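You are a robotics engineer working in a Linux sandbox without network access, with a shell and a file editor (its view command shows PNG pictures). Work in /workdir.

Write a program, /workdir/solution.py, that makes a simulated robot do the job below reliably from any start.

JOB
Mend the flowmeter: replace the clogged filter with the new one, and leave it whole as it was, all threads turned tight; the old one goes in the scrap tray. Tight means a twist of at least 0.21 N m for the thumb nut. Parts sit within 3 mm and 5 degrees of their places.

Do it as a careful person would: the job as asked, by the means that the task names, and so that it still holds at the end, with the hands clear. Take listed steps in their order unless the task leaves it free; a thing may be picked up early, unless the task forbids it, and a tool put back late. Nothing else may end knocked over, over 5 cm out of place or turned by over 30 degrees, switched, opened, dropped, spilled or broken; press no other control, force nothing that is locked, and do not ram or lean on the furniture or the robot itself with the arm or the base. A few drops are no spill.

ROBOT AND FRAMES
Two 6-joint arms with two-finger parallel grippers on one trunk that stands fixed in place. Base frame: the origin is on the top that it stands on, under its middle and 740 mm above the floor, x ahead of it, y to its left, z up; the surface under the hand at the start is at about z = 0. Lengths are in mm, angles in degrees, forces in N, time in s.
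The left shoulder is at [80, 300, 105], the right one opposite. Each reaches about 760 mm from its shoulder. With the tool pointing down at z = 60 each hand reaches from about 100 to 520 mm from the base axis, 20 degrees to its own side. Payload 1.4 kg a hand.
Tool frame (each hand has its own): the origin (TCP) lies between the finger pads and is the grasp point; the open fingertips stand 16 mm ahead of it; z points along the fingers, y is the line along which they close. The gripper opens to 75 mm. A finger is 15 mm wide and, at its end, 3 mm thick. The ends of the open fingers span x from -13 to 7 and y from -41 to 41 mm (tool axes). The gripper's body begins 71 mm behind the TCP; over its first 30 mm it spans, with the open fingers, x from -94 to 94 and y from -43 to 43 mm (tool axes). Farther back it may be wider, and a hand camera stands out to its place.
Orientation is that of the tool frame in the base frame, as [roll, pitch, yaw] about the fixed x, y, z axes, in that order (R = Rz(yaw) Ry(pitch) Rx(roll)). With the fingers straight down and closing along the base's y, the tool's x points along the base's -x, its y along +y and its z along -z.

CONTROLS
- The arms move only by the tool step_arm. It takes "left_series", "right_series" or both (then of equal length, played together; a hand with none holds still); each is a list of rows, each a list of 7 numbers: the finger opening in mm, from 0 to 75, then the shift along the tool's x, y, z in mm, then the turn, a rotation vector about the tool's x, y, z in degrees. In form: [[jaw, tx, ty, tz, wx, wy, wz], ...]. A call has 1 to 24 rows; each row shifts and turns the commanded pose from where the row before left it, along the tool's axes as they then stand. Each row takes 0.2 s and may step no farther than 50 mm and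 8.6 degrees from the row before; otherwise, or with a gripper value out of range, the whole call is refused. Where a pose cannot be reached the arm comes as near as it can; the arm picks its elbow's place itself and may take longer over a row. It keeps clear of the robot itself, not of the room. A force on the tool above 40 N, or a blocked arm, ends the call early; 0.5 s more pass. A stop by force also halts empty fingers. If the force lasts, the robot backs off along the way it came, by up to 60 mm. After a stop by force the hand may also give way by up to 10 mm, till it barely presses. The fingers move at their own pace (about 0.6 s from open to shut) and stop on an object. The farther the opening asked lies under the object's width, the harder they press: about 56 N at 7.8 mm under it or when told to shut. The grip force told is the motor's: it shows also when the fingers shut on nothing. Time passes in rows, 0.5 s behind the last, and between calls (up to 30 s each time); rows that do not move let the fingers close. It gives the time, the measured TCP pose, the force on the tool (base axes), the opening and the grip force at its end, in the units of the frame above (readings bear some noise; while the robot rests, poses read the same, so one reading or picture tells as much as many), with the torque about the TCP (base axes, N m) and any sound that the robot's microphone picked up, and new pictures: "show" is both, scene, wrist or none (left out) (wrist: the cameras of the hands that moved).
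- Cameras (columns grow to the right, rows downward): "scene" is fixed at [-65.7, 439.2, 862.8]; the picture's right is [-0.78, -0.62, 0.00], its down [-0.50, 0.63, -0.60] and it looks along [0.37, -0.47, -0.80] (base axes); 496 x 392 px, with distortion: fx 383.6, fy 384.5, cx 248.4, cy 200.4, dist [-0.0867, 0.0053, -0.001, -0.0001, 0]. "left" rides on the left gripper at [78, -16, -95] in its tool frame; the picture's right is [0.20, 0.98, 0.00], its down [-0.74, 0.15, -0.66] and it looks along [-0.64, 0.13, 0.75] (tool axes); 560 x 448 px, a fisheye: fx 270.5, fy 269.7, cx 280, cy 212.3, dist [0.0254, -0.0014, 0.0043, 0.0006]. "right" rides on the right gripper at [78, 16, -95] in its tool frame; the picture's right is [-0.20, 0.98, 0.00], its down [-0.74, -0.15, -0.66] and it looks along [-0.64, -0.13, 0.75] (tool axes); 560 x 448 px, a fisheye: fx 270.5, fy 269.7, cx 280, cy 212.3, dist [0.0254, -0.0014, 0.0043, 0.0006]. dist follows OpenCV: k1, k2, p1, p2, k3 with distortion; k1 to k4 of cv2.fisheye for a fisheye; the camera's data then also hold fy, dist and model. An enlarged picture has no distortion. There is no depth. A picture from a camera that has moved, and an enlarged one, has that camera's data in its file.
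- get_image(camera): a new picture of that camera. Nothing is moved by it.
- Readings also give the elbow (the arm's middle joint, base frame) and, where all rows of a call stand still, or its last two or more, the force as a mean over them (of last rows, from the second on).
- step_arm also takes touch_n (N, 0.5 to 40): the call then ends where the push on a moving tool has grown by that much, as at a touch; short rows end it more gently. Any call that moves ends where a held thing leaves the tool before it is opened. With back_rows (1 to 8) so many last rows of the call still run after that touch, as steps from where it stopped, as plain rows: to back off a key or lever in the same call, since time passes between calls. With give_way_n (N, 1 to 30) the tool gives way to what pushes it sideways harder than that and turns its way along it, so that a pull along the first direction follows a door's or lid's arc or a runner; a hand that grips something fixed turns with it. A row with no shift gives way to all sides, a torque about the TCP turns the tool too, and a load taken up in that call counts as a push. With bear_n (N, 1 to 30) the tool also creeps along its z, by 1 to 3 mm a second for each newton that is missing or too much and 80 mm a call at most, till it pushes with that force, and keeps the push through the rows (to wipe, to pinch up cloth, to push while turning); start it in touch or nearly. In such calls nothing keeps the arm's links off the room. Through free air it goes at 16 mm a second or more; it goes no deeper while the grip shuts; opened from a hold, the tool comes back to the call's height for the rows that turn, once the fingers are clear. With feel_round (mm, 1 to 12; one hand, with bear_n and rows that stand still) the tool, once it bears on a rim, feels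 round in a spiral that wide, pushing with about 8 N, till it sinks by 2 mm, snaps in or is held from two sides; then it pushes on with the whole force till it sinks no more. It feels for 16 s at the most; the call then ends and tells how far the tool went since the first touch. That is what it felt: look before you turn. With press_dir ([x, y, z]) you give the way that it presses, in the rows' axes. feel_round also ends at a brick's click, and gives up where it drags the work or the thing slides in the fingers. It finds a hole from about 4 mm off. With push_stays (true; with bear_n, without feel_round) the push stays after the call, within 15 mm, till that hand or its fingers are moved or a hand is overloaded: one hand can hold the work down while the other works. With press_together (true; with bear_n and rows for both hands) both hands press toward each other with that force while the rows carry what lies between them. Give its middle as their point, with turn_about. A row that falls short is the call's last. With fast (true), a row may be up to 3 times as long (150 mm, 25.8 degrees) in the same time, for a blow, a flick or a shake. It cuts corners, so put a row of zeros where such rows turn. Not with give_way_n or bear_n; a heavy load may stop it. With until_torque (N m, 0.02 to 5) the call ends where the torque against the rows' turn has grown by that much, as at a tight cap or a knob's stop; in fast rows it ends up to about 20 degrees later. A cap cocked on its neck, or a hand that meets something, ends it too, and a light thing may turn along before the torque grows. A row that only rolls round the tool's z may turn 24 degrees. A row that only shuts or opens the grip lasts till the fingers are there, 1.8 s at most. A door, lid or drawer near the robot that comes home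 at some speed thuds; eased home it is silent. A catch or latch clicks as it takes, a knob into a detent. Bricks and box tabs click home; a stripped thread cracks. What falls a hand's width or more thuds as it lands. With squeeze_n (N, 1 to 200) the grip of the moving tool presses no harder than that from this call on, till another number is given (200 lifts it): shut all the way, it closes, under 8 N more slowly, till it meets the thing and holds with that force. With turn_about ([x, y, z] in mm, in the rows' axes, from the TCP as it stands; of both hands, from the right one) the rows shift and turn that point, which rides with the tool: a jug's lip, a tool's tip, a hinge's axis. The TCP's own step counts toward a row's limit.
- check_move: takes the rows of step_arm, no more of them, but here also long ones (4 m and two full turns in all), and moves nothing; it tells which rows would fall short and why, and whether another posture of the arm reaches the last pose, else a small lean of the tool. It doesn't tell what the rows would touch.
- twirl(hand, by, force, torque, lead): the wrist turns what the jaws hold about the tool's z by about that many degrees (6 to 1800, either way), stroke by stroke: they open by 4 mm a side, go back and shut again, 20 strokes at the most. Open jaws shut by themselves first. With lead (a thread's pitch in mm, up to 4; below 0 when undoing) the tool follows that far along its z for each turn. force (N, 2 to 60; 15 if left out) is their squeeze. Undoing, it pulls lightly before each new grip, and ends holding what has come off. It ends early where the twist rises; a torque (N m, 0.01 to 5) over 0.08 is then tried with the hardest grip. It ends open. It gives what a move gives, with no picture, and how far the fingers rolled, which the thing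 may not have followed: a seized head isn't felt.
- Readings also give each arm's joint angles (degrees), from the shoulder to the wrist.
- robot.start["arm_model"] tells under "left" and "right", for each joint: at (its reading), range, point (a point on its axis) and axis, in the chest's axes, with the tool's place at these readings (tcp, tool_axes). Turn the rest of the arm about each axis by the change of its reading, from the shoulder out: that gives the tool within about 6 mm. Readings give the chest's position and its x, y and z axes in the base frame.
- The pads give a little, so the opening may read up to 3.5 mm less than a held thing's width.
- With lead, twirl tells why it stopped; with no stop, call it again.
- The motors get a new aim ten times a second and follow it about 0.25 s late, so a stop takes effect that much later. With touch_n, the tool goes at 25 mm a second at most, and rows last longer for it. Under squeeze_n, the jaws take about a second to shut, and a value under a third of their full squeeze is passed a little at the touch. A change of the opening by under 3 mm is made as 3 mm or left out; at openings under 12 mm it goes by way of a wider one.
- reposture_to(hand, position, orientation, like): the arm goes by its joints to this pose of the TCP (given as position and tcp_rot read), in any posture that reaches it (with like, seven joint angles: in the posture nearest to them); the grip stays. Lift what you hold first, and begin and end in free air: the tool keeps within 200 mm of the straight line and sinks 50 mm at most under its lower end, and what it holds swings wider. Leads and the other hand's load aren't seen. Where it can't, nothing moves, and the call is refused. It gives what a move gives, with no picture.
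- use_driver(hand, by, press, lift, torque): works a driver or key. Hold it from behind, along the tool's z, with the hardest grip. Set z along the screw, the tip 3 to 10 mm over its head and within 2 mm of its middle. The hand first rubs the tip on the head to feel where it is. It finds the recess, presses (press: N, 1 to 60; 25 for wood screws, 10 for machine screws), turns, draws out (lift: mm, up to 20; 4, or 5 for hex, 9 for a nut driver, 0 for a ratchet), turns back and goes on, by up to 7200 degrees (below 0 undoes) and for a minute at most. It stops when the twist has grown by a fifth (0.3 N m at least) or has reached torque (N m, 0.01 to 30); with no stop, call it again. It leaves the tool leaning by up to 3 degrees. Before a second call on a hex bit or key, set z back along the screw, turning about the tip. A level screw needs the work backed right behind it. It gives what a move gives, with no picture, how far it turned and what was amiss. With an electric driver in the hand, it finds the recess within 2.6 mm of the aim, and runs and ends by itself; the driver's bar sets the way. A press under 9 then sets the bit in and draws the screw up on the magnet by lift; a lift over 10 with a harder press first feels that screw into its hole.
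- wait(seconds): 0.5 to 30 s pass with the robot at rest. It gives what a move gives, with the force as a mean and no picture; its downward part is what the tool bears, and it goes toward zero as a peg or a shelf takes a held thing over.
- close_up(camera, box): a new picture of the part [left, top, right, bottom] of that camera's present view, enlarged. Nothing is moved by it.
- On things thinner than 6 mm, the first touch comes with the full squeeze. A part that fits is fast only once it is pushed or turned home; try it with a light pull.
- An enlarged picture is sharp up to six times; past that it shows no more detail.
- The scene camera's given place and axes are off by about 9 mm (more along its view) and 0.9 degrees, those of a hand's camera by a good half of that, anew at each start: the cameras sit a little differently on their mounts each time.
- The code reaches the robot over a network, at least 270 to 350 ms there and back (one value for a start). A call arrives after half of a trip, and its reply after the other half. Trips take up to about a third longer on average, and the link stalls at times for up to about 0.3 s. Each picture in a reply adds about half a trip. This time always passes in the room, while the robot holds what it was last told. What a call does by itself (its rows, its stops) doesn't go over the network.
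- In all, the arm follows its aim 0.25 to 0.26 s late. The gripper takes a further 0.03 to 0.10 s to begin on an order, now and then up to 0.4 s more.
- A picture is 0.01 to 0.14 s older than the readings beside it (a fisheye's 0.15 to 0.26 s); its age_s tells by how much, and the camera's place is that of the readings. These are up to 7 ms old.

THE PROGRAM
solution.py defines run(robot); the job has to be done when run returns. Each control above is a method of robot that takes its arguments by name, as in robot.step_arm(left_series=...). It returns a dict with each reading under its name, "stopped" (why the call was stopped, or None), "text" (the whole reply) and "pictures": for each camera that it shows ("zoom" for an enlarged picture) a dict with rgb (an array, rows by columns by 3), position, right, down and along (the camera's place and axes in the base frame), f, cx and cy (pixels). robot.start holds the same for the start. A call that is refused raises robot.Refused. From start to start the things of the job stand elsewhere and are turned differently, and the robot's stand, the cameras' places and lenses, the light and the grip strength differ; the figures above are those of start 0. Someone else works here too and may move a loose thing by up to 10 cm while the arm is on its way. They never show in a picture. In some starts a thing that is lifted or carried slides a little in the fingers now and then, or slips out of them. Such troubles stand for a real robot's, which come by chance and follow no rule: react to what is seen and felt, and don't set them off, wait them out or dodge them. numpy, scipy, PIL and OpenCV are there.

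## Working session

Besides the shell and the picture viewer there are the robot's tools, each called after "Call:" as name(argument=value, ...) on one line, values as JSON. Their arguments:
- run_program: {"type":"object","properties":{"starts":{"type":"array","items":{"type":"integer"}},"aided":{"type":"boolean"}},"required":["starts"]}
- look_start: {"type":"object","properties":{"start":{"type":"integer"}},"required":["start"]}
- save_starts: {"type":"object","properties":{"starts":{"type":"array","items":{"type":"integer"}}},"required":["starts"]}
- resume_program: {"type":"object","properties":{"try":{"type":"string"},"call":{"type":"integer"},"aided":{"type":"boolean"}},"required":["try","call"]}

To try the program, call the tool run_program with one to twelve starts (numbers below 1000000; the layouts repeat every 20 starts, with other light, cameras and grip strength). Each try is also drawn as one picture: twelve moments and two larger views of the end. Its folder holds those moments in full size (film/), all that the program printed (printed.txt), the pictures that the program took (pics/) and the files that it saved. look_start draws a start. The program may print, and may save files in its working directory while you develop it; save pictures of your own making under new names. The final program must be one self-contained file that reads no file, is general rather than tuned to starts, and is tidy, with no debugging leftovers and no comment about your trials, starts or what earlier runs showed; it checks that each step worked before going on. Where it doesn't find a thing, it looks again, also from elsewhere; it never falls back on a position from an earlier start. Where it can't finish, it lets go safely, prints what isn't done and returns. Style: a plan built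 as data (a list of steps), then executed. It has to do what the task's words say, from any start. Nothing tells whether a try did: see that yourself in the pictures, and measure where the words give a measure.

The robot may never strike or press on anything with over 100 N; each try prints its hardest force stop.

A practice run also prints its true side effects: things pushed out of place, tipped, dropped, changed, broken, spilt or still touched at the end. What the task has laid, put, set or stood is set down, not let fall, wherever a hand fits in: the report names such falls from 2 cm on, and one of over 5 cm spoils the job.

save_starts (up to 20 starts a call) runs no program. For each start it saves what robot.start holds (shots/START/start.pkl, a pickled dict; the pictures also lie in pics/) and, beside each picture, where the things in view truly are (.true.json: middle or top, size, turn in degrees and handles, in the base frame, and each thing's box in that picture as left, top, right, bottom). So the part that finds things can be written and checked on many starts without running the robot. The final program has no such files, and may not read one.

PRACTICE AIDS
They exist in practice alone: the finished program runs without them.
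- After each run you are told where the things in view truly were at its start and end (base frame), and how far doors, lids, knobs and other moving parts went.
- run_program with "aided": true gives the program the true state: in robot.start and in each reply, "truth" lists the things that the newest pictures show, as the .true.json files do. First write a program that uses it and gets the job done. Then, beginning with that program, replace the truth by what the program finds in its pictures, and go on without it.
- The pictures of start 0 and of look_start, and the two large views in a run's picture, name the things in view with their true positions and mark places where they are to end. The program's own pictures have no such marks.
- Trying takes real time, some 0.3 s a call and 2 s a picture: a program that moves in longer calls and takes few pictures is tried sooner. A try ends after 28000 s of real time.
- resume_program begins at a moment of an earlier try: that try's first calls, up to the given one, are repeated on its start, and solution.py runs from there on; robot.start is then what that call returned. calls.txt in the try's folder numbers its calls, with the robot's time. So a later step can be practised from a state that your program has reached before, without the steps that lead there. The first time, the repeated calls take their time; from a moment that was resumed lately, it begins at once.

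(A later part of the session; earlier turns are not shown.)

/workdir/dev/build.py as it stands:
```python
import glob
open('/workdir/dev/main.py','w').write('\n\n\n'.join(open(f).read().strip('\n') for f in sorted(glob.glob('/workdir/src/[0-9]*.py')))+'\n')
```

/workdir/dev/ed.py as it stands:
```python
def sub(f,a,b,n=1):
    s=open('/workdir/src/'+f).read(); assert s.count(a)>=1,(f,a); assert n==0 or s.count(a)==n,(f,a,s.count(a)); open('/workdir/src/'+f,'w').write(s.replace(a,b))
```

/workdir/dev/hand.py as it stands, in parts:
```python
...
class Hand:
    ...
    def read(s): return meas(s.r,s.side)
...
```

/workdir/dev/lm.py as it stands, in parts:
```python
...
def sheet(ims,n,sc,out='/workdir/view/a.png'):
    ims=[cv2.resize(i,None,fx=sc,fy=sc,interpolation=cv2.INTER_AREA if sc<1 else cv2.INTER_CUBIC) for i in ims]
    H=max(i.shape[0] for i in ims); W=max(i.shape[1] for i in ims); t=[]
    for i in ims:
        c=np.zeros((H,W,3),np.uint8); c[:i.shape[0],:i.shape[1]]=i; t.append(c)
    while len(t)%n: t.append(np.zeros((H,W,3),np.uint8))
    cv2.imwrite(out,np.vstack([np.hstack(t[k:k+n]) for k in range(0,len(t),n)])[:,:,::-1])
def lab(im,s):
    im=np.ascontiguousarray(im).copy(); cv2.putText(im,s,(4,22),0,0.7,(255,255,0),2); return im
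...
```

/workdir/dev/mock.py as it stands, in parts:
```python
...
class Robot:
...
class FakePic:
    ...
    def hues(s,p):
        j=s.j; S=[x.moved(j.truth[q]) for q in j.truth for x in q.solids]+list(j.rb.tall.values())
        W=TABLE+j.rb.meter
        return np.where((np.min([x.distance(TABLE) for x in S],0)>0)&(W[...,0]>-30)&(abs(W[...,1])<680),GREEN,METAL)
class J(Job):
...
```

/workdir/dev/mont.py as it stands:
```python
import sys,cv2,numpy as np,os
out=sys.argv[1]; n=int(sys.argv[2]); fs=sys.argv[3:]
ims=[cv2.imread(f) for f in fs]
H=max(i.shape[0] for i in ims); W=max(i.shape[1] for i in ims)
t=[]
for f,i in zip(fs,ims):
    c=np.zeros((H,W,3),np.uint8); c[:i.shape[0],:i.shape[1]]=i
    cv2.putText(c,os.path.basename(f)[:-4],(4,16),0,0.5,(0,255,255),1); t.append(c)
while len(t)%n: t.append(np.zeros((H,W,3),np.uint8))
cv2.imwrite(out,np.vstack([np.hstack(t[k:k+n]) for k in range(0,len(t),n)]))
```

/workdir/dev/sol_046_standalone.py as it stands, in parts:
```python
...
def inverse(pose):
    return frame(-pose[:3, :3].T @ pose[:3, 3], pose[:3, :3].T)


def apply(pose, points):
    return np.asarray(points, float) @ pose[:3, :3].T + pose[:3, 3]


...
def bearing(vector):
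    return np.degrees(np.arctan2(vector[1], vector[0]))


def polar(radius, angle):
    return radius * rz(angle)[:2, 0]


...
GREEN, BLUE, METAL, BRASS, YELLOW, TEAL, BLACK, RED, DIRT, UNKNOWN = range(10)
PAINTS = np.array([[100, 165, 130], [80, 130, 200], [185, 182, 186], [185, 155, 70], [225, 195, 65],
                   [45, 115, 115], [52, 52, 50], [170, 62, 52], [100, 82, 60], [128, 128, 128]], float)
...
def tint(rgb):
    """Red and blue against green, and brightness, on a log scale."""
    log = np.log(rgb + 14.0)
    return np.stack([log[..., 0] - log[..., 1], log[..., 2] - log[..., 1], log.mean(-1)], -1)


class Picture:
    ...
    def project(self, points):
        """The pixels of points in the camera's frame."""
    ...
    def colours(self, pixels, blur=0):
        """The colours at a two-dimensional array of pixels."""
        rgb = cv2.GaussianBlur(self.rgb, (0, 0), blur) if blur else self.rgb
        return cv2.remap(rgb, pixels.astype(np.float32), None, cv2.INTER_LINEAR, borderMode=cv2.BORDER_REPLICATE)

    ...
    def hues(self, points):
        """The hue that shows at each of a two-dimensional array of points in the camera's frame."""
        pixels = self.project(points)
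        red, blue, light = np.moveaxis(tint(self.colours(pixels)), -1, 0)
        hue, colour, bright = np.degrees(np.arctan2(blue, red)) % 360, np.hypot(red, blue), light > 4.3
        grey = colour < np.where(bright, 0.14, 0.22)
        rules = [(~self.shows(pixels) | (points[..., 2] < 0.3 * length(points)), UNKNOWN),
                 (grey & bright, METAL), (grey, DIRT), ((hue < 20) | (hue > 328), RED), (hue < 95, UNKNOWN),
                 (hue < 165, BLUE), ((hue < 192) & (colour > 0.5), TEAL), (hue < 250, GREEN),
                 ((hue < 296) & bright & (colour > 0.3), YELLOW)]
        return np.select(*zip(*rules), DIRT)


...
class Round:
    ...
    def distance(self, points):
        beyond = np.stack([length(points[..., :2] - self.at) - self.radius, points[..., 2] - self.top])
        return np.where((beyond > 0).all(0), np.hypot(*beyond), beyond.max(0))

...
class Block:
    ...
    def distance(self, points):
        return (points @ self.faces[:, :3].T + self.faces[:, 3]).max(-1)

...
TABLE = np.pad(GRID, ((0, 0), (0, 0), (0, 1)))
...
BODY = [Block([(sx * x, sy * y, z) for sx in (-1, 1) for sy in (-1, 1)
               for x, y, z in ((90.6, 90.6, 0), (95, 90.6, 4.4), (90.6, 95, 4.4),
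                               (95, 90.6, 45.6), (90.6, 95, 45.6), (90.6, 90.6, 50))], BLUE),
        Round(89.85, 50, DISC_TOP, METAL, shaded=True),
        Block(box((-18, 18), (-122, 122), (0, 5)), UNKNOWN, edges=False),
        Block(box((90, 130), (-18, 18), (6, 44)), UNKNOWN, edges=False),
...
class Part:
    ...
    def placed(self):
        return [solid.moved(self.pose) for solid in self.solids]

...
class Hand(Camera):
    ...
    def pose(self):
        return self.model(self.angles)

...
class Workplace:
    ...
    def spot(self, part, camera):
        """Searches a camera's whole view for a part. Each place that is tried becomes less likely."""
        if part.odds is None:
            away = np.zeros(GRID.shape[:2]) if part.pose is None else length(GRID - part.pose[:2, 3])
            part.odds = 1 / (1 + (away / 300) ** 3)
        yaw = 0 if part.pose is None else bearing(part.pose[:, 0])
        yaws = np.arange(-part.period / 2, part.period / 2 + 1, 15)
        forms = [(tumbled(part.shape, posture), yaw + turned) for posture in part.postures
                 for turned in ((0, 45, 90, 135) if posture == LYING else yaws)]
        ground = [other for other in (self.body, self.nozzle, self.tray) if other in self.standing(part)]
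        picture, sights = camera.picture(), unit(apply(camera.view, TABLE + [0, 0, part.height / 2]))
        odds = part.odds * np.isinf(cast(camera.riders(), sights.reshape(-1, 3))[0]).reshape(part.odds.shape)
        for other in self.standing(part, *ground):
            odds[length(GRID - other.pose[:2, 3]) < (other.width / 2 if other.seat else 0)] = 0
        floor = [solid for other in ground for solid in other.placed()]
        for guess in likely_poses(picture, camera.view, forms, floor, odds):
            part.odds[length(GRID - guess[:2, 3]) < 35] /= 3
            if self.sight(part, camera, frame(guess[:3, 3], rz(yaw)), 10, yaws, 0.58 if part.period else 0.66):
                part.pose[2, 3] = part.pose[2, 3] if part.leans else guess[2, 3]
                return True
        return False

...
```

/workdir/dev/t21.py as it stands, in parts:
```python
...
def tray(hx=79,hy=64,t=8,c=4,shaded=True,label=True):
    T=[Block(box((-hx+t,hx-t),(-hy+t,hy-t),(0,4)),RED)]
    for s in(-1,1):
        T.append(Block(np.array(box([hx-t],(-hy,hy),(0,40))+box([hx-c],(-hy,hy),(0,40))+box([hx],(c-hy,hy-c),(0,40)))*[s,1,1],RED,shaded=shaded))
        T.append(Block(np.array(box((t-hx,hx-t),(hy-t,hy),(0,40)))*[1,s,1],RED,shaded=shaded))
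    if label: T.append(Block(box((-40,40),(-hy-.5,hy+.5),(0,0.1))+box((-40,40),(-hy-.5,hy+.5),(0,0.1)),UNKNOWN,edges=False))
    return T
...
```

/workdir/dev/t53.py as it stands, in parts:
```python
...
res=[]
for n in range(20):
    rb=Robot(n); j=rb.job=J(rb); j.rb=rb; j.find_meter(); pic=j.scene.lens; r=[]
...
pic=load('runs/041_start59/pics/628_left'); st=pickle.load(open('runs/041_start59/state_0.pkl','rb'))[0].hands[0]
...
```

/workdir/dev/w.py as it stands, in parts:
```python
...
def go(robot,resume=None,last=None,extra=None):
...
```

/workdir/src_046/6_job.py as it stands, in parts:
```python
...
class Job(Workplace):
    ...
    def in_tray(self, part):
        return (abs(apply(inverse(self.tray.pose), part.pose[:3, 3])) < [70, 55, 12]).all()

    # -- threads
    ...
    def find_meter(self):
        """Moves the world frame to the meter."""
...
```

View /workdir/runs/046_start222/film.png

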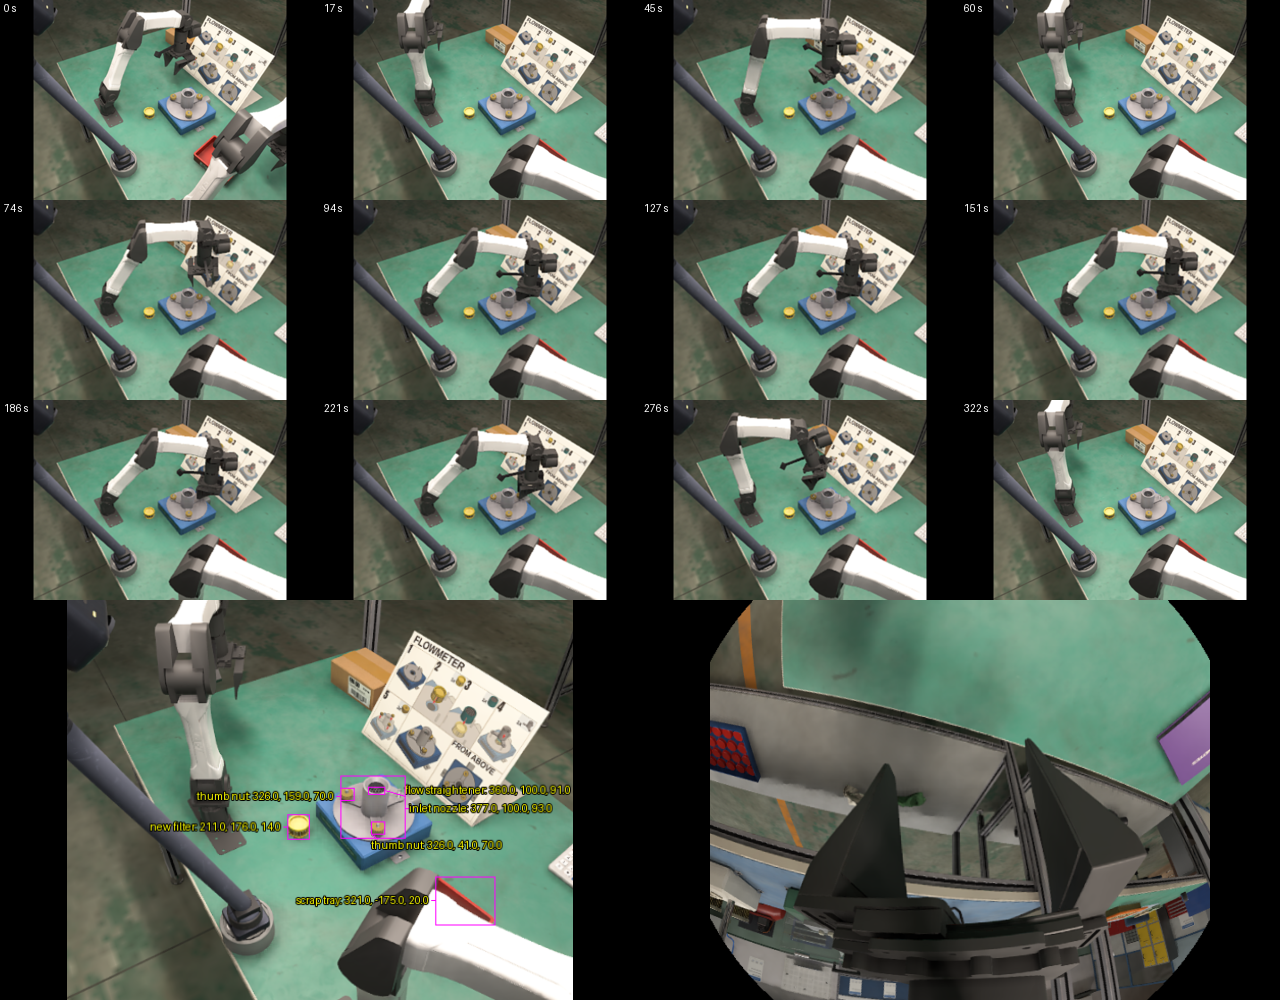

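```bash
cd /workdir && cat > solution.py <<'E'
import sys; sys.path.insert(0,'/workdir/dev')
from w import *
def run(robot):
    j=go(robot,last=7)
    for p in j.parts: print(p.name,None if p.pose is None else (p.pose[:3,3],round(bearing(p.pose[:,0])),p.posture))
E
python3 dev/mont.py view/m.png 3 runs/046_start222/pics/{043_scene,044_zoom,047_scene,048_zoom,155_left,156_zoom}.png
```

```text
(no output)
```

Call:
run_program(starts=[222], aided=true)

```text
start 222: the program ran to its end; ended at 330 s after 168 calls; force stops 0; side effects: none; picture: runs/047_start222/film.png
truly, at the start (base frame, mm): new filter middle [211.0, 176.0, 14.0], turned 159.0 degrees; flow straightener middle [360.0, 100.0, 91.0], turned -90.0 degrees; inlet nozzle middle [377.0, 100.0, 93.0], turned -90.0 degrees; thumb nut middle [428.0, 100.0, 70.0], turned -90.0 degrees; thumb nut middle [326.0, 159.0, 70.0], turned -90.0 degrees; thumb nut middle [326.0, 41.0, 70.0], turned -90.0 degrees; scrap top [321.0, -175.0, 4.0], turned -78.0 degrees; scrap tray middle [321.0, -175.0, 20.0], turned -78.0 degrees; leaflet middle [641.0, 191.0, 133.0], turned -87.0 degrees; notebook middle [640.0, -430.0, 7.0], turned -104.0 degrees; calculator middle [690.0, -240.0, 10.0], turned -84.0 degrees; carton middle [680.0, 570.0, 40.0], turned -85.0 degrees
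truly, at the end (base frame, mm): new filter middle [211.0, 176.0, 14.0], turned 159.0 degrees; flow straightener middle [360.0, 100.0, 91.0], turned -90.0 degrees; inlet nozzle middle [377.0, 100.0, 93.0], turned -90.0 degrees; thumb nut middle [395.0, 159.0, 64.0], turned -180.0 degrees; thumb nut middle [326.0, 159.0, 70.0], turned -90.0 degrees; thumb nut middle [326.0, 41.0, 70.0], turned -90.0 degrees; scrap tray middle [321.0, -175.0, 20.0], turned -78.0 degrees
Trouble: neither hand can get there
Trouble: neither hand can get there
Trouble: neither hand can get there
Trouble: neither hand can get there
Trouble: neither hand can get there
Trouble: neither hand can get there
NOT DONE take off thumb nut 2
robot (array([-358. , -108.6,    0. ]), 1, 0)
flowmeter (array([0., 0., 0.]), 0, 0)
thumb nut 1 (array([35. , 58.9, 56. ]), 66, 0)
thumb nut 2 (array([-34. ,  58.9,  61.9]), 0, 0)
thumb nut 3 (array([-34. , -58.9,  62. ]), 0, 0)
inlet nozzle (array([ 0.,  0., 56.]), 0, 0)
flow straightener (array([ 0.,  0., 74.]), 0, 0)
clogged filter (array([ 0.,  0., 50.]), 0, 0)
new filter (array([-147.3,   78.9,    0. ]), 0, 0)
scrap tray (array([-35.3, -28.9,  62. ]), -91, 0)
```

View /workdir/view/m.png

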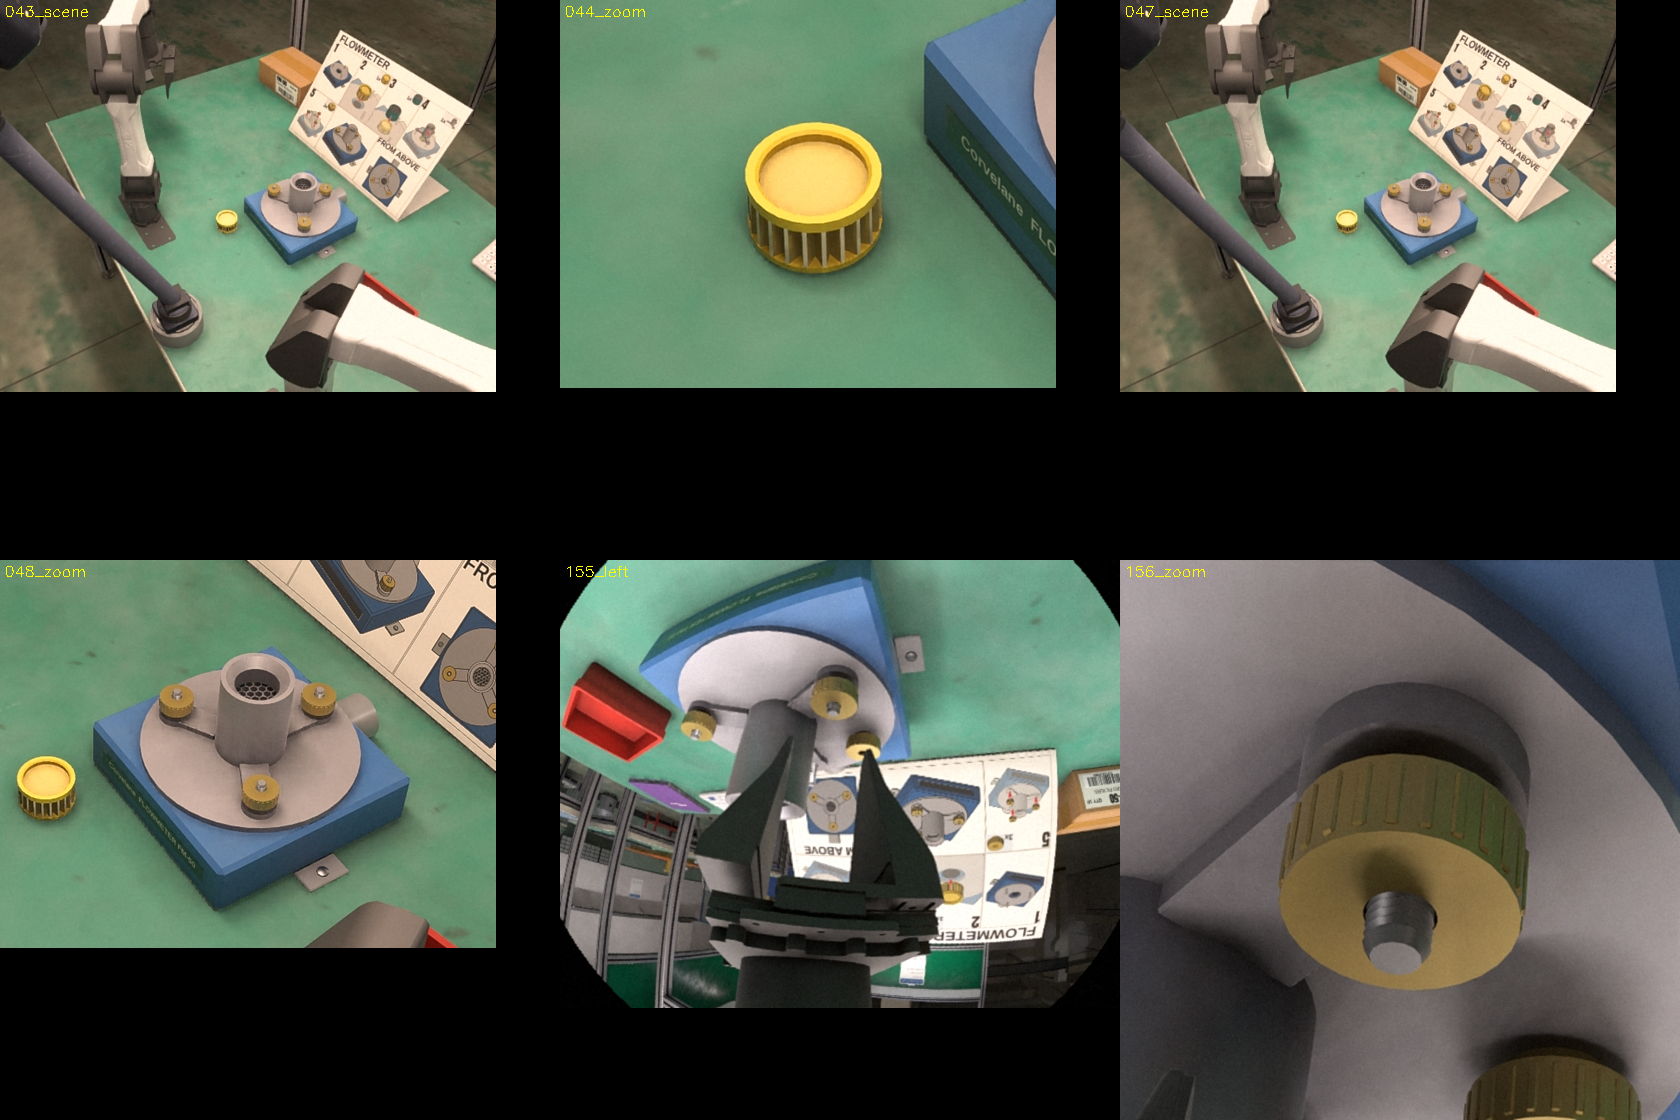

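```bash
cd /workdir && cat > dev/t58.py <<'E'
import sys; sys.path.insert(0,'/workdir/dev')
from mock import *
from PIL import Image
def load(f): return Picture({**json.load(open(f+'.json')),'rgb':np.array(Image.open(f+'.png').convert('RGB'))})
np.set_printoptions(precision=2)
# colour of the meter's disc and of the tray in the scene pictures of all kept runs
rows=[]
for d in sorted(glob.glob('runs/04[0-6]_start*')):
    fs=sorted(glob.glob(d+'/pics/*_scene.png'))
    if len(fs)<2: continue
    p=load(fs[1][:-4]); n=int(d.split('start')[1])%20; rb=Robot(n); view=inverse(p.pose)
    def at(P):
        t=tint(p.colours(p.project(apply(view,np.array(P)[None]))))[0]; m=np.median(t,0); return 'c%.2f h%3d l%.1f'%(np.hypot(*m[:2]),np.degrees(np.arctan2(m[1],m[0]))%360,m[2])
    disc=[rb.meter+[*polar(62,a),56] for a in (45,60,75,165,180,195,285,300,315)]
    t=np.array(rb.things['scrap tray']['centre']); tray=[t+[x,y,5] for x in (-20,0,20) for y in (-20,0,20)]
    rows.append('%s disc %s tray %s'%(d[-8:],at(disc),at(tray)))
print('\n'.join(' | '.join(rows[k:k+3]) for k in range(0,len(rows),3)))
E
python3 dev/t58.py; ls runs/046_start216/pics | grep png | wc -l; ls runs/046_start216/pics | grep png | sed -n 100,190p | tr '\n' ' '
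```

```text
start100 disc c0.07 h296 l5.4 tray c0.97 h348 l4.7 | start101 disc c0.14 h238 l5.0 tray c0.13 h237 l5.0 | start102 disc c0.07 h334 l5.1 tray c0.37 h343 l4.5
start103 disc c0.13 h301 l5.2 tray c0.98 h346 l4.7 | start104 disc c0.01 h 45 l5.2 tray c0.76 h353 l4.7 | start105 disc c0.08 h323 l5.3 tray c0.91 h349 l4.8
start106 disc c0.03 h 30 l5.3 tray c0.67 h355 l5.0 | start107 disc c0.05 h307 l5.5 tray c0.72 h347 l5.0 | start108 disc c0.03 h338 l5.3 tray c0.90 h352 l4.6
start109 disc c0.03 h199 l5.2 tray c0.05 h237 l4.0 | start110 disc c0.04 h330 l5.3 tray c0.92 h351 l4.7 | start111 disc c0.08 h330 l5.3 tray c0.98 h349 l4.8
_start54 disc c0.02 h272 l5.5 tray c0.81 h350 l5.0 | _start55 disc c0.03 h158 l5.4 tray c0.63 h352 l4.9 | _start56 disc c0.04 h331 l5.3 tray c0.92 h351 l4.6
_start57 disc c0.01 h 21 l5.4 tray c0.81 h354 l4.7 | _start59 disc c0.09 h318 l5.2 tray c0.98 h348 l4.8 | _start60 disc c0.04 h108 l5.4 tray c0.95 h355 l4.7
_start61 disc c0.09 h325 l5.2 tray c0.84 h349 l4.7 | _start62 disc c0.09 h325 l5.2 tray c0.90 h349 l4.7 | _start65 disc c0.03 h337 l5.2 tray c0.79 h351 l4.8
_start67 disc c0.05 h326 l5.4 tray c0.91 h350 l4.8 | _start71 disc c0.09 h214 l4.5 tray c0.15 h244 l4.7 | _start74 disc c0.04 h119 l5.3 tray c0.00 h  0 l5.6
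start103 disc c0.13 h301 l5.2 tray c0.98 h346 l4.7 | start105 disc c0.08 h323 l5.3 tray c0.91 h349 l4.8 | _start72 disc c0.07 h328 l5.4 tray c0.67 h350 l5.0
_start73 disc c0.09 h313 l5.4 tray c0.94 h348 l4.7 | _start75 disc c0.04 h308 l5.4 tray c0.74 h351 l4.9 | _start76 disc c0.00 h 93 l5.5 tray c0.76 h354 l4.8
_start77 disc c0.07 h319 l5.4 tray c1.01 h351 l4.7 | _start78 disc c0.00 h109 l5.4 tray c0.76 h353 l4.8 | _start79 disc c0.00 h270 l5.6 tray c0.00 h 75 l5.6
_start80 disc c0.05 h332 l5.2 tray c0.92 h351 l4.5 | _start81 disc c0.06 h338 l5.2 tray c1.01 h350 l4.6 | _start82 disc c0.01 h 15 l5.6 tray c0.84 h352 l5.0
_start83 disc c0.07 h339 l5.2 tray c1.01 h350 l4.7 | _start84 disc c0.07 h313 l5.3 tray c0.00 h  0 l5.6 | _start84 disc c0.08 h319 l5.3 tray c0.94 h349 l4.8
_start78 disc c0.03 h267 l5.0 tray c0.76 h354 l4.8 | start212 disc c0.03 h 19 l5.3 tray c0.91 h352 l4.9 | start213 disc c0.10 h329 l5.4 tray c0.93 h350 l4.6
start214 disc c0.05 h315 l5.3 tray c0.98 h349 l4.8 | start215 disc c0.02 h289 l5.2 tray c0.11 h246 l4.0 | start216 disc c0.08 h318 l5.3 tray c0.86 h349 l4.9
start217 disc c0.05 h 75 l5.1 tray c0.78 h356 l4.6 | start218 disc c0.04 h 13 l5.3 tray c0.82 h352 l4.8 | start219 disc c0.06 h300 l5.4 tray c0.77 h349 l4.9
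start220 disc c0.01 h 10 l5.6 tray c0.89 h355 l4.8 | start221 disc c0.04 h325 l5.4 tray c0.15 h298 l4.5 | start222 disc c0.15 h330 l5.3 tray c0.06 h281 l5.6
start223 disc c0.02 h331 l5.3 tray c0.85 h351 l4.8
197
479_zoom.png 483_right.png 484_zoom.png 496_zoom.png 497_zoom.png 500_zoom.png 514_zoom.png 517_zoom.png 523_zoom.png 526_zoom.png 527_zoom.png 532_right.png 533_zoom.png 534_right.png 535_zoom.png 539_right.png 540_zoom.png 541_right.png 542_zoom.png 547_zoom.png 557_zoom.png 566_zoom.png 571_left.png 572_zoom.png 585_left.png 586_zoom.png 589_left.png 590_zoom.png 591_left.png 592_zoom.png 593_left.png 594_zoom.png 595_left.png 596_zoom.png 599_zoom.png 604_zoom.png 612_zoom.png 616_left.png 617_zoom.png 628_left.png 629_zoom.png 632_left.png 633_zoom.png 634_left.png 635_zoom.png 636_left.png 637_zoom.png 638_left.png 639_zoom.png 645_zoom.png 651_zoom.png 659_zoom.png 664_left.png 665_zoom.png 682_left.png 683_zoom.png 687_left.png 688_zoom.png 692_left.png 693_zoom.png 698_left.png 699_zoom.png 707_zoom.png 711_left.png 712_zoom.png 727_left.png 728_zoom.png 733_left.png 781_left.png 782_zoom.png 786_left.png 787_zoom.png 791_left.png 792_zoom.png 797_left.png 798_zoom.png 806_zoom.png 810_left.png 811_zoom.png 824_left.png 825_zoom.png 830_left.png 863_left.png 864_zoom.png 868_left.png 869_zoom.png 873_left.png 874_zoom.png 879_left.png 880_zoom.png 892_zoom.png 
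```

```bash
cd /workdir && python3 dev/mont.py view/m.png 5 runs/046_start216/pics/{517_zoom,523_zoom,526_zoom,527_zoom,532_right,533_zoom,534_right,535_zoom,539_right,540_zoom,541_right,542_zoom,547_zoom,557_zoom,566_zoom}.png && python3 -c "
import cv2; i=cv2.imread('/workdir/view/m.png'); cv2.imwrite('/workdir/view/m.png',cv2.resize(i,None,fx=.6,fy=.6,interpolation=cv2.INTER_AREA))"
```

```text
(no output)
```

View /workdir/view/m.png

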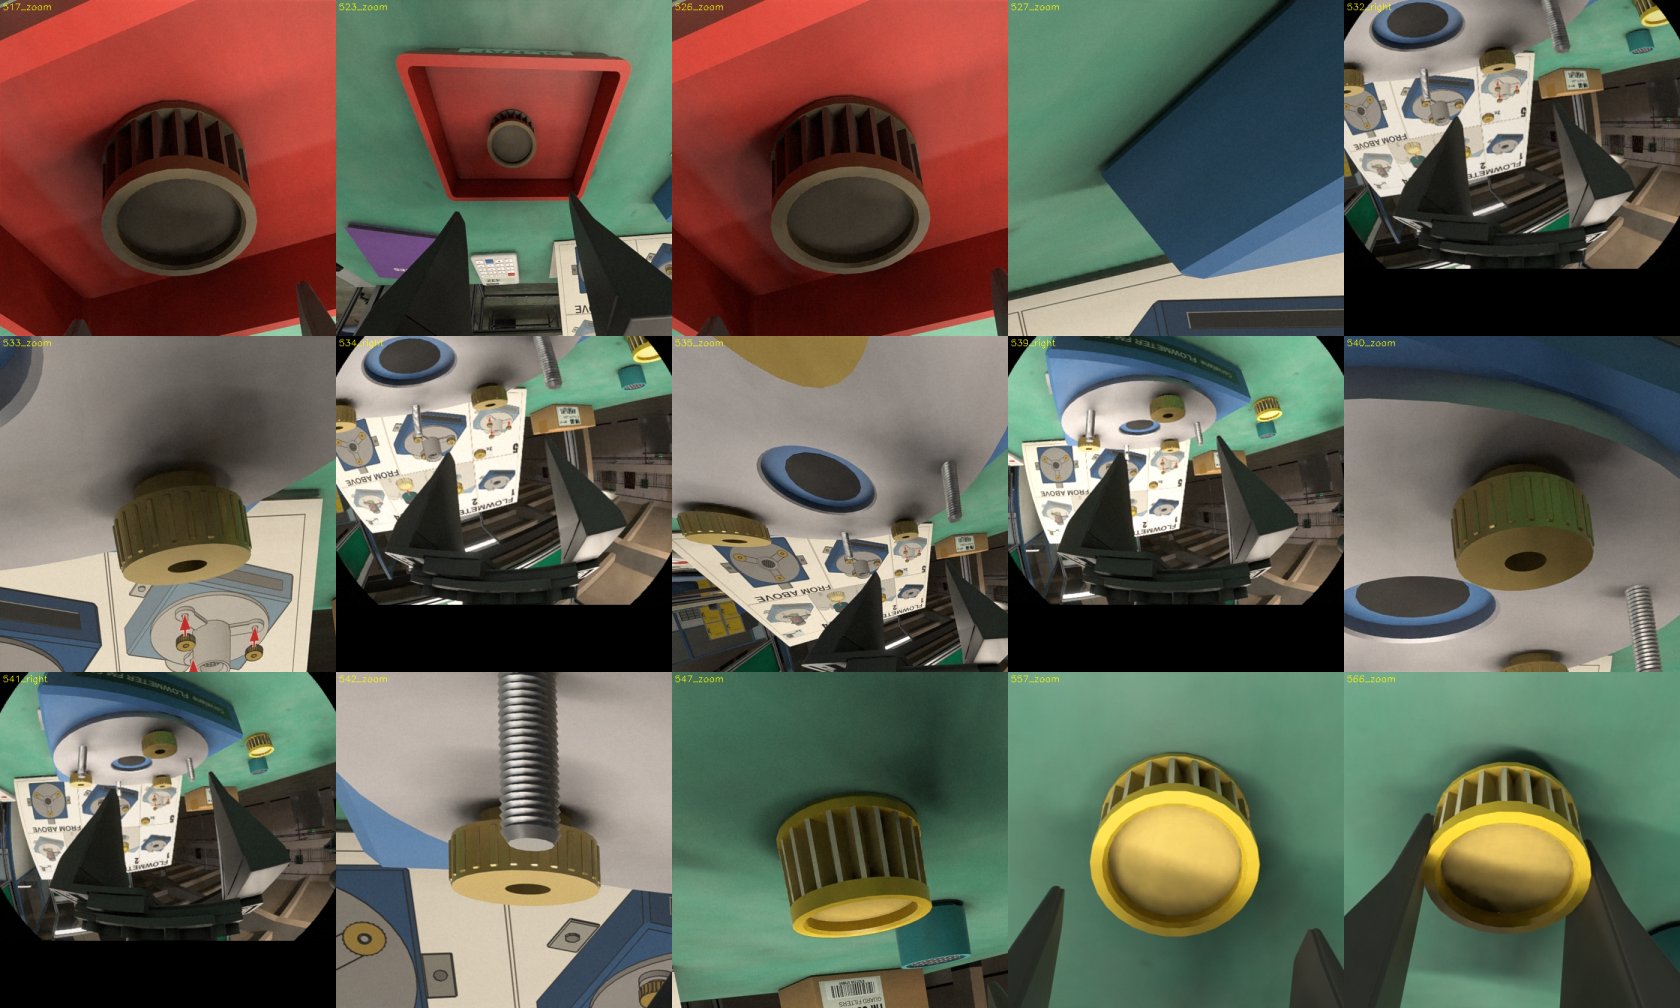

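```bash
cd /workdir/dev && python3 - <<'E'
from ed import sub
import glob,os
def s(a,b):
    fs=[os.path.basename(f) for f in glob.glob('/workdir/src/*.py') if a in open(f).read()]; assert len(fs)==1,(a,fs); sub(fs[0],a,b)
s('''        grey = colour < np.where(bright, 0.14, 0.22)
''','''        grey = colour < np.where(bright & (red < 0), 0.14, 0.22)
''')
s('''                 (grey & bright, METAL), (grey, DIRT), ((hue < 20) | (hue > 328), RED), (hue < 95, UNKNOWN),
                 (hue < 165, BLUE), ((hue < 192) & (colour > 0.5), TEAL), (hue < 250, GREEN),
''','''                 (grey & bright, METAL), (grey, DIRT), (((hue < 20) | (hue > 328)) & (colour > 0.4), RED),
                 (hue < 95, UNKNOWN), (hue < 165, BLUE), ((hue < 192) & (colour > 0.5), TEAL), (hue < 250, GREEN),
''')
s('''        floor = [solid for other in ground for solid in other.placed()]
''','''        if part.pose is None or part is self.tray:
            odds[BODY[0].distance(TABLE) < part.radius / 2] = 0
        floor = [solid for other in ground for solid in other.placed()]
''')
E
cd .. && python3 dev/build.py && python3 dev/t53.py | head -1 && cat > solution.py <<'E'
import sys; sys.path.insert(0,'/workdir/dev')
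from w import *
def run(robot): go(robot,last=11)
E
```

```text
0:0/1,0/1,0/1 1:-/1,0/1,0/1 2:0/1,-/1,0/1 3:0/1,0/1,0/1 4:0/1,-/1,0/1 5:0/2,0/1,0/1 6:0/1,0/1,-/0 7:0/1,0/1,0/1 8:0/1,0/2,0/1 9:0/1,-/1,0/1 10:0/2,-/1,0/1 11:0/1,-/1,0/1 12:0/1,-/1,0/1 13:0/1,-/1,0/1 14:0/1,0/1,0/1 15:0/1,0/1,0/1 16:0/1,-/1,0/1 17:0/1,0/1,0/1 18:0/1,-/1,0/1 19:0/2,0/1,0/1 t0.6
```

Call:
run_program(starts=[216,221,222], aided=true)

```text
start 216: the program ran to its end; ended at 908 s after 475 calls; force stops 0; side effects: none; picture: runs/048_start216/film.png
truly, at the start (base frame, mm): new filter middle [299.0, 312.0, 14.0], turned -57.0 degrees; flow straightener middle [360.0, 100.0, 91.0], turned -90.0 degrees; inlet nozzle middle [377.0, 100.0, 93.0], turned -90.0 degrees; thumb nut middle [428.0, 100.0, 70.0], turned -90.0 degrees; thumb nut middle [326.0, 159.0, 70.0], turned -90.0 degrees; thumb nut middle [326.0, 41.0, 70.0], turned -90.0 degrees; scrap top [360.0, -210.0, 4.0], turned -88.0 degrees; scrap tray middle [360.0, -210.0, 20.0], turned -88.0 degrees; notebook middle [640.0, -430.0, 7.0], turned -104.0 degrees; leaflet middle [637.0, 97.0, 133.0], turned -82.0 degrees; calculator middle [690.0, -240.0, 10.0], turned -84.0 degrees; carton middle [680.0, 570.0, 40.0], turned -85.0 degrees
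truly, at the end (base frame, mm): new filter middle [299.0, 312.0, 14.0], turned -57.0 degrees; flow straightener middle [361.0, 419.0, 17.0], turned -36.0 degrees; inlet nozzle middle [169.0, 21.0, 37.0], turned -126.0 degrees; thumb nut middle [394.0, 160.0, 64.0], turned -80.0 degrees; thumb nut middle [292.0, 100.0, 64.0], turned 114.0 degrees; thumb nut middle [395.0, 41.0, 64.0], turned -68.0 degrees; clogged filter middle [361.0, -211.0, 18.0], turned -127.0 degrees; scrap top [360.0, -210.0, 4.0], turned -88.0 degrees; scrap tray middle [360.0, -210.0, 20.0], turned -88.0 degrees; calculator middle [690.0, -240.0, 10.0], turned -84.0 degrees; notebook middle [640.0, -430.0, 7.0], turned -104.0 degrees; leaflet middle [637.0, 97.0, 133.0], turned -82.0 degrees
done t=907

start 221: the program ran to its end; ended at 838 s after 445 calls; force stops 0; side effects: none; picture: runs/048_start221/film.png
truly, at the start (base frame, mm): new filter middle [253.0, 562.0, 14.0], turned -53.0 degrees; flow straightener middle [360.0, 250.0, 91.0], turned -90.0 degrees; inlet nozzle middle [377.0, 250.0, 93.0], turned -90.0 degrees; thumb nut middle [428.0, 250.0, 70.0], turned -90.0 degrees; thumb nut middle [326.0, 309.0, 70.0], turned -90.0 degrees; thumb nut middle [326.0, 191.0, 70.0], turned -90.0 degrees; scrap top [284.0, 5.0, 4.0], turned -59.0 degrees; leaflet middle [603.0, 262.0, 133.0], turned -92.0 degrees; notebook middle [640.0, -280.0, 7.0], turned -104.0 degrees; scrap tray middle [284.0, 5.0, 20.0], turned -59.0 degrees; calculator middle [690.0, -90.0, 10.0], turned -84.0 degrees
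truly, at the end (base frame, mm): new filter middle [253.0, 562.0, 14.0], turned -53.0 degrees; flow straightener middle [243.0, 429.0, 17.0], turned -66.0 degrees; inlet nozzle middle [389.0, 571.0, 37.0], turned -54.0 degrees; thumb nut middle [395.0, 310.0, 64.0], turned 142.0 degrees; thumb nut middle [291.0, 250.0, 64.0], turned 144.0 degrees; thumb nut middle [394.0, 192.0, 64.0], turned 131.0 degrees; clogged filter middle [283.0, 5.0, 18.0], turned -133.0 degrees; scrap top [284.0, 5.0, 4.0], turned -59.0 degrees; scrap tray middle [284.0, 5.0, 20.0], turned -59.0 degrees; leaflet middle [603.0, 262.0, 133.0], turned -92.0 degrees; calculator middle [690.0, -90.0, 10.0], turned -84.0 degrees
done t=837

start 222: the program ran to its end; ended at 991 s after 494 calls; force stops 0; side effects: none; picture: runs/048_start222/film.png
truly, at the start (base frame, mm): new filter middle [211.0, 176.0, 14.0], turned 159.0 degrees; flow straightener middle [360.0, 100.0, 91.0], turned -90.0 degrees; inlet nozzle middle [377.0, 100.0, 93.0], turned -90.0 degrees; thumb nut middle [428.0, 100.0, 70.0], turned -90.0 degrees; thumb nut middle [326.0, 159.0, 70.0], turned -90.0 degrees; thumb nut middle [326.0, 41.0, 70.0], turned -90.0 degrees; scrap top [321.0, -175.0, 4.0], turned -78.0 degrees; scrap tray middle [321.0, -175.0, 20.0], turned -78.0 degrees; leaflet middle [641.0, 191.0, 133.0], turned -87.0 degrees; notebook middle [640.0, -430.0, 7.0], turned -104.0 degrees; calculator middle [690.0, -240.0, 10.0], turned -84.0 degrees; carton middle [680.0, 570.0, 40.0], turned -85.0 degrees
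truly, at the end (base frame, mm): new filter middle [211.0, 176.0, 14.0], turned 159.0 degrees; flow straightener middle [359.0, 304.0, 17.0], turned -54.0 degrees; inlet nozzle middle [168.0, 45.0, 37.0], turned -126.0 degrees; thumb nut middle [394.0, 159.0, 64.0], turned -52.0 degrees; thumb nut middle [292.0, 100.0, 64.0], turned 122.0 degrees; thumb nut middle [394.0, 42.0, 64.0], turned -105.0 degrees; clogged filter middle [323.0, -174.0, 18.0], turned -120.0 degrees; scrap top [321.0, -175.0, 4.0], turned -78.0 degrees; scrap tray middle [321.0, -175.0, 20.0], turned -78.0 degrees; calculator middle [690.0, -240.0, 10.0], turned -84.0 degrees; notebook middle [640.0, -430.0, 7.0], turned -104.0 degrees
done t=991
```

Call:
save_starts(starts=[500,501,502,503,504,505,506,507,508,509,510,511,512,513,514,515,516,517,518,519])

```text
shots/500: start.pkl, pics/000_scene.true.json, pics/000_right.true.json, pics/000_left.true.json
shots/501: start.pkl, pics/000_scene.true.json, pics/000_right.true.json, pics/000_left.true.json
shots/502: start.pkl, pics/000_scene.true.json, pics/000_right.true.json, pics/000_left.true.json
shots/503: start.pkl, pics/000_scene.true.json, pics/000_right.true.json, pics/000_left.true.json
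shots/504: start.pkl, pics/000_scene.true.json, pics/000_right.true.json, pics/000_left.true.json
shots/505: start.pkl, pics/000_scene.true.json, pics/000_right.true.json, pics/000_left.true.json
shots/506: start.pkl, pics/000_scene.true.json, pics/000_right.true.json, pics/000_left.true.json
shots/507: start.pkl, pics/000_scene.true.json, pics/000_right.true.json, pics/000_left.true.json
shots/508: start.pkl, pics/000_scene.true.json, pics/000_right.true.json, pics/000_left.true.json
shots/509: start.pkl, pics/000_scene.true.json, pics/000_right.true.json, pics/000_left.true.json
shots/510: start.pkl, pics/000_scene.true.json, pics/000_right.true.json, pics/000_left.true.json
shots/511: start.pkl, pics/000_scene.true.json, pics/000_right.true.json, pics/000_left.true.json
shots/512: start.pkl, pics/000_scene.true.json, pics/000_right.true.json, pics/000_left.true.json
shots/513: start.pkl, pics/000_scene.true.json, pics/000_right.true.json, pics/000_left.true.json
shots/514: start.pkl, pics/000_scene.true.json, pics/000_right.true.json, pics/000_left.true.json
shots/515: start.pkl, pics/000_scene.true.json, pics/000_right.true.json, pics/000_left.true.json
shots/516: start.pkl, pics/000_scene.true.json, pics/000_right.true.json, pics/000_left.true.json
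shots/517: start.pkl, pics/000_scene.true.json, pics/000_right.true.json, pics/000_left.true.json
shots/518: start.pkl, pics/000_scene.true.json, pics/000_right.true.json, pics/000_left.true.json
shots/519: start.pkl, pics/000_scene.true.json, pics/000_right.true.json, pics/000_left.true.json
```

```bash
cd /workdir; for s in 216 221 222; do echo "## $s"; grep "sight scrap tray.* True\|sight clogged.* True" runs/048_start$s/trace.txt | cut -c1-140 | tail -4; done; grep "sight scrap" runs/048_start222/trace.txt | head -5 | cut -c1-140
echo; echo "tray/filter z errors in all traces"; cat runs/04[1-8]_start*/trace.txt | python3 -c "
import sys,re,numpy as np
for name in ('sight scrap tray','sight clogged filter'):
    pass
L=sys.stdin.read().split('\n'); Z={'tray':[],'old':[]}; last=None; D=[]
for l in L:
    m=re.search(r'sight (scrap tray|clogged filter) (left|right) True .*? P(\d+) \[([^\]]*)\].*err\[([^\]]*)\]',l)
    if m:
        p=np.array(m[4].split(),float); e=np.array(m[5].split(),float)
        if m[1]=='scrap tray': Z['tray'].append(p[2]); last=p
        elif last is not None and np.hypot(*(p-last)[:2])<60: Z['old'].append(p[2]); D.append(p[2]-last[2])
for k,v in list(Z.items())+[('diff',D)]: print(k,len(v),np.percentile(v,[0,5,50,95,100]).round(1))
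"
```

```text
## 216
 862.3   sight clogged filter right True #136 share 0.92 n 206 P0 [ 0.8  1.2 50.1] -0.0 err[ 0.8  0.2 -0.3] yaw 0.0 tilt 0
 881.8   sight scrap tray right True #137 share 0.85 n 127 P0 [  -1.6 -315.3    0.2] -87.7 err[-1.6 -5.3  0.2] yaw 2.0 tilt 0
 901.6   sight scrap tray right True #140 share 0.90 n 151 P0 [  -1.5 -314.4    0.3] -87.6 err[-1.5 -4.4  0.3] yaw 2.0 tilt 0
 906.9   sight clogged filter right True #141 share 0.82 n 230 P0 [  -0.5 -315.3    6.1] -37.4 err[-1.5 -4.3  1.7] yaw -37.0 tilt 0
## 221
 787.6   sight clogged filter left True #115 share 0.95 n 212 P0 [-0.8  0.4 50.3] -0.0 err[ 0.2  0.4 -0.1] yaw 0.0 tilt 0
 806.6   sight scrap tray left True #116 share 0.81 n 187 P0 [ -77.8 -245.1   -0.1] -59.4 err[-1.8 -0.1 -0.1] yaw 31.0 tilt 0
 832.6   sight scrap tray left True #119 share 0.82 n 203 P0 [ -77.9 -244.6    0.3] -59.3 err[-1.9  0.4  0.3] yaw 31.0 tilt 0
 837.2   sight clogged filter left True #120 share 0.86 n 255 P0 [ -78.4 -246.2    4.7] -43.2 err[-1.4 -1.2  0.3] yaw -43.0 tilt 0
## 222
 952.5    sight scrap tray right True #231 share 0.68 n 127 P0 [ -33.2 -276.7    1.6] -78.3 err[ 5.8 -1.7  1.6] yaw 12.0 tilt 0
 962.1   sight scrap tray right True #232 share 0.90 n 135 P0 [ -34.  -275.7    1.7] -78.2 err[ 5.  -0.7  1.7] yaw 12.0 tilt 0
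 985.1   sight scrap tray right True #235 share 0.94 n 159 P0 [ -34.4 -275.2    1.6] -78.1 err[ 4.6 -0.2  1.6] yaw 12.0 tilt 0
 990.6   sight clogged filter right True #236 share 0.80 n 225 P0 [ -32.3 -274.8    6.4] -29.7 err[ 4.7 -0.8  2. ] yaw -30.0 tilt 0
  63.7   sight scrap tray scene False #25 share 0.22 n 50 P0
  76.1   sight scrap tray left False #38 share 0.15 n 19 P0
  76.1   sight scrap tray scene False #51 share 0.22 n 50 P0
  90.2   sight scrap tray scene False #64 share 0.20 n 46 P0
 102.4   sight scrap tray scene False #77 share 0.20 n 46 P0

tray/filter z errors in all traces
tray 130 [-7.7 -5.6  0.   3.4  4.6]
old 65 [-27.1  -5.2   4.3   6.3   6.8]
diff 65 [-26.   -5.4   4.4   6.8  11.9]
```

```bash
cd /workdir/dev && python3 - <<'E'
from ed import sub
sub('6_job.py','''        return (abs(apply(inverse(self.tray.pose), part.pose[:3, 3])) < [70, 55, 12]).all()
''','''        x, y, _ = apply(inverse(self.tray.pose), part.pose[:3, 3])
        return abs(x) < 70 and abs(y) < 55 and part.pose[2, 3] < 22
''')
E
cd .. && python3 dev/build.py && sed 's/for n in range(20)/for n in range(500,520)/' dev/t53.py | sed '/^j=pickle/,$d' > dev/t59.py && python3 dev/t59.py && cat > dev/t60.py <<'E'
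import sys; sys.path.insert(0,'/workdir/dev')
from mock import *
from lm import sheet,lab
ims=[]
for n in range(500,520):
    rb=Robot(n); k=rb.job=J(rb); k.rb=rb; k.find_meter(); pic=k.scene.lens; P=apply(k.scene.view,TABLE+[0,0,30])
    im=PAINTS[pic.hues(P)].astype(np.uint8); raw=pic.colours(pic.project(P)).astype(np.uint8)
    ims.append(lab(cv2.resize(np.hstack([raw[70:190,50:190],im[70:190,50:190]]),None,fx=1.6,fy=1.6,interpolation=0),str(n)))
sheet(ims,4,1)
E
python3 dev/t60.py
```

```text
500:0/1,0/1,0/1 501:-/2,0/1,0/1 502:0/1,-/1,0/1 503:0/1,-/1,0/1 504:0/1,-/1,0/1 505:-/1,0/1,0/1 506:0/1,0/1,0/1 507:0/1,0/1,0/1 508:-/1,0/1,0/1 509:-/1,-/1,0/1 510:0/1,-/1,0/1 511:0/1,-/2,0/1 512:-/1,-/1,-/0 513:0/1,0/1,0/1 514:0/1,0/1,0/1 515:0/3,0/1,0/1 516:0/1,0/1,0/1 517:0/1,0/1,0/1 518:0/1,-/1,0/1 519:0/2,-/1,-/1 t0.5
```

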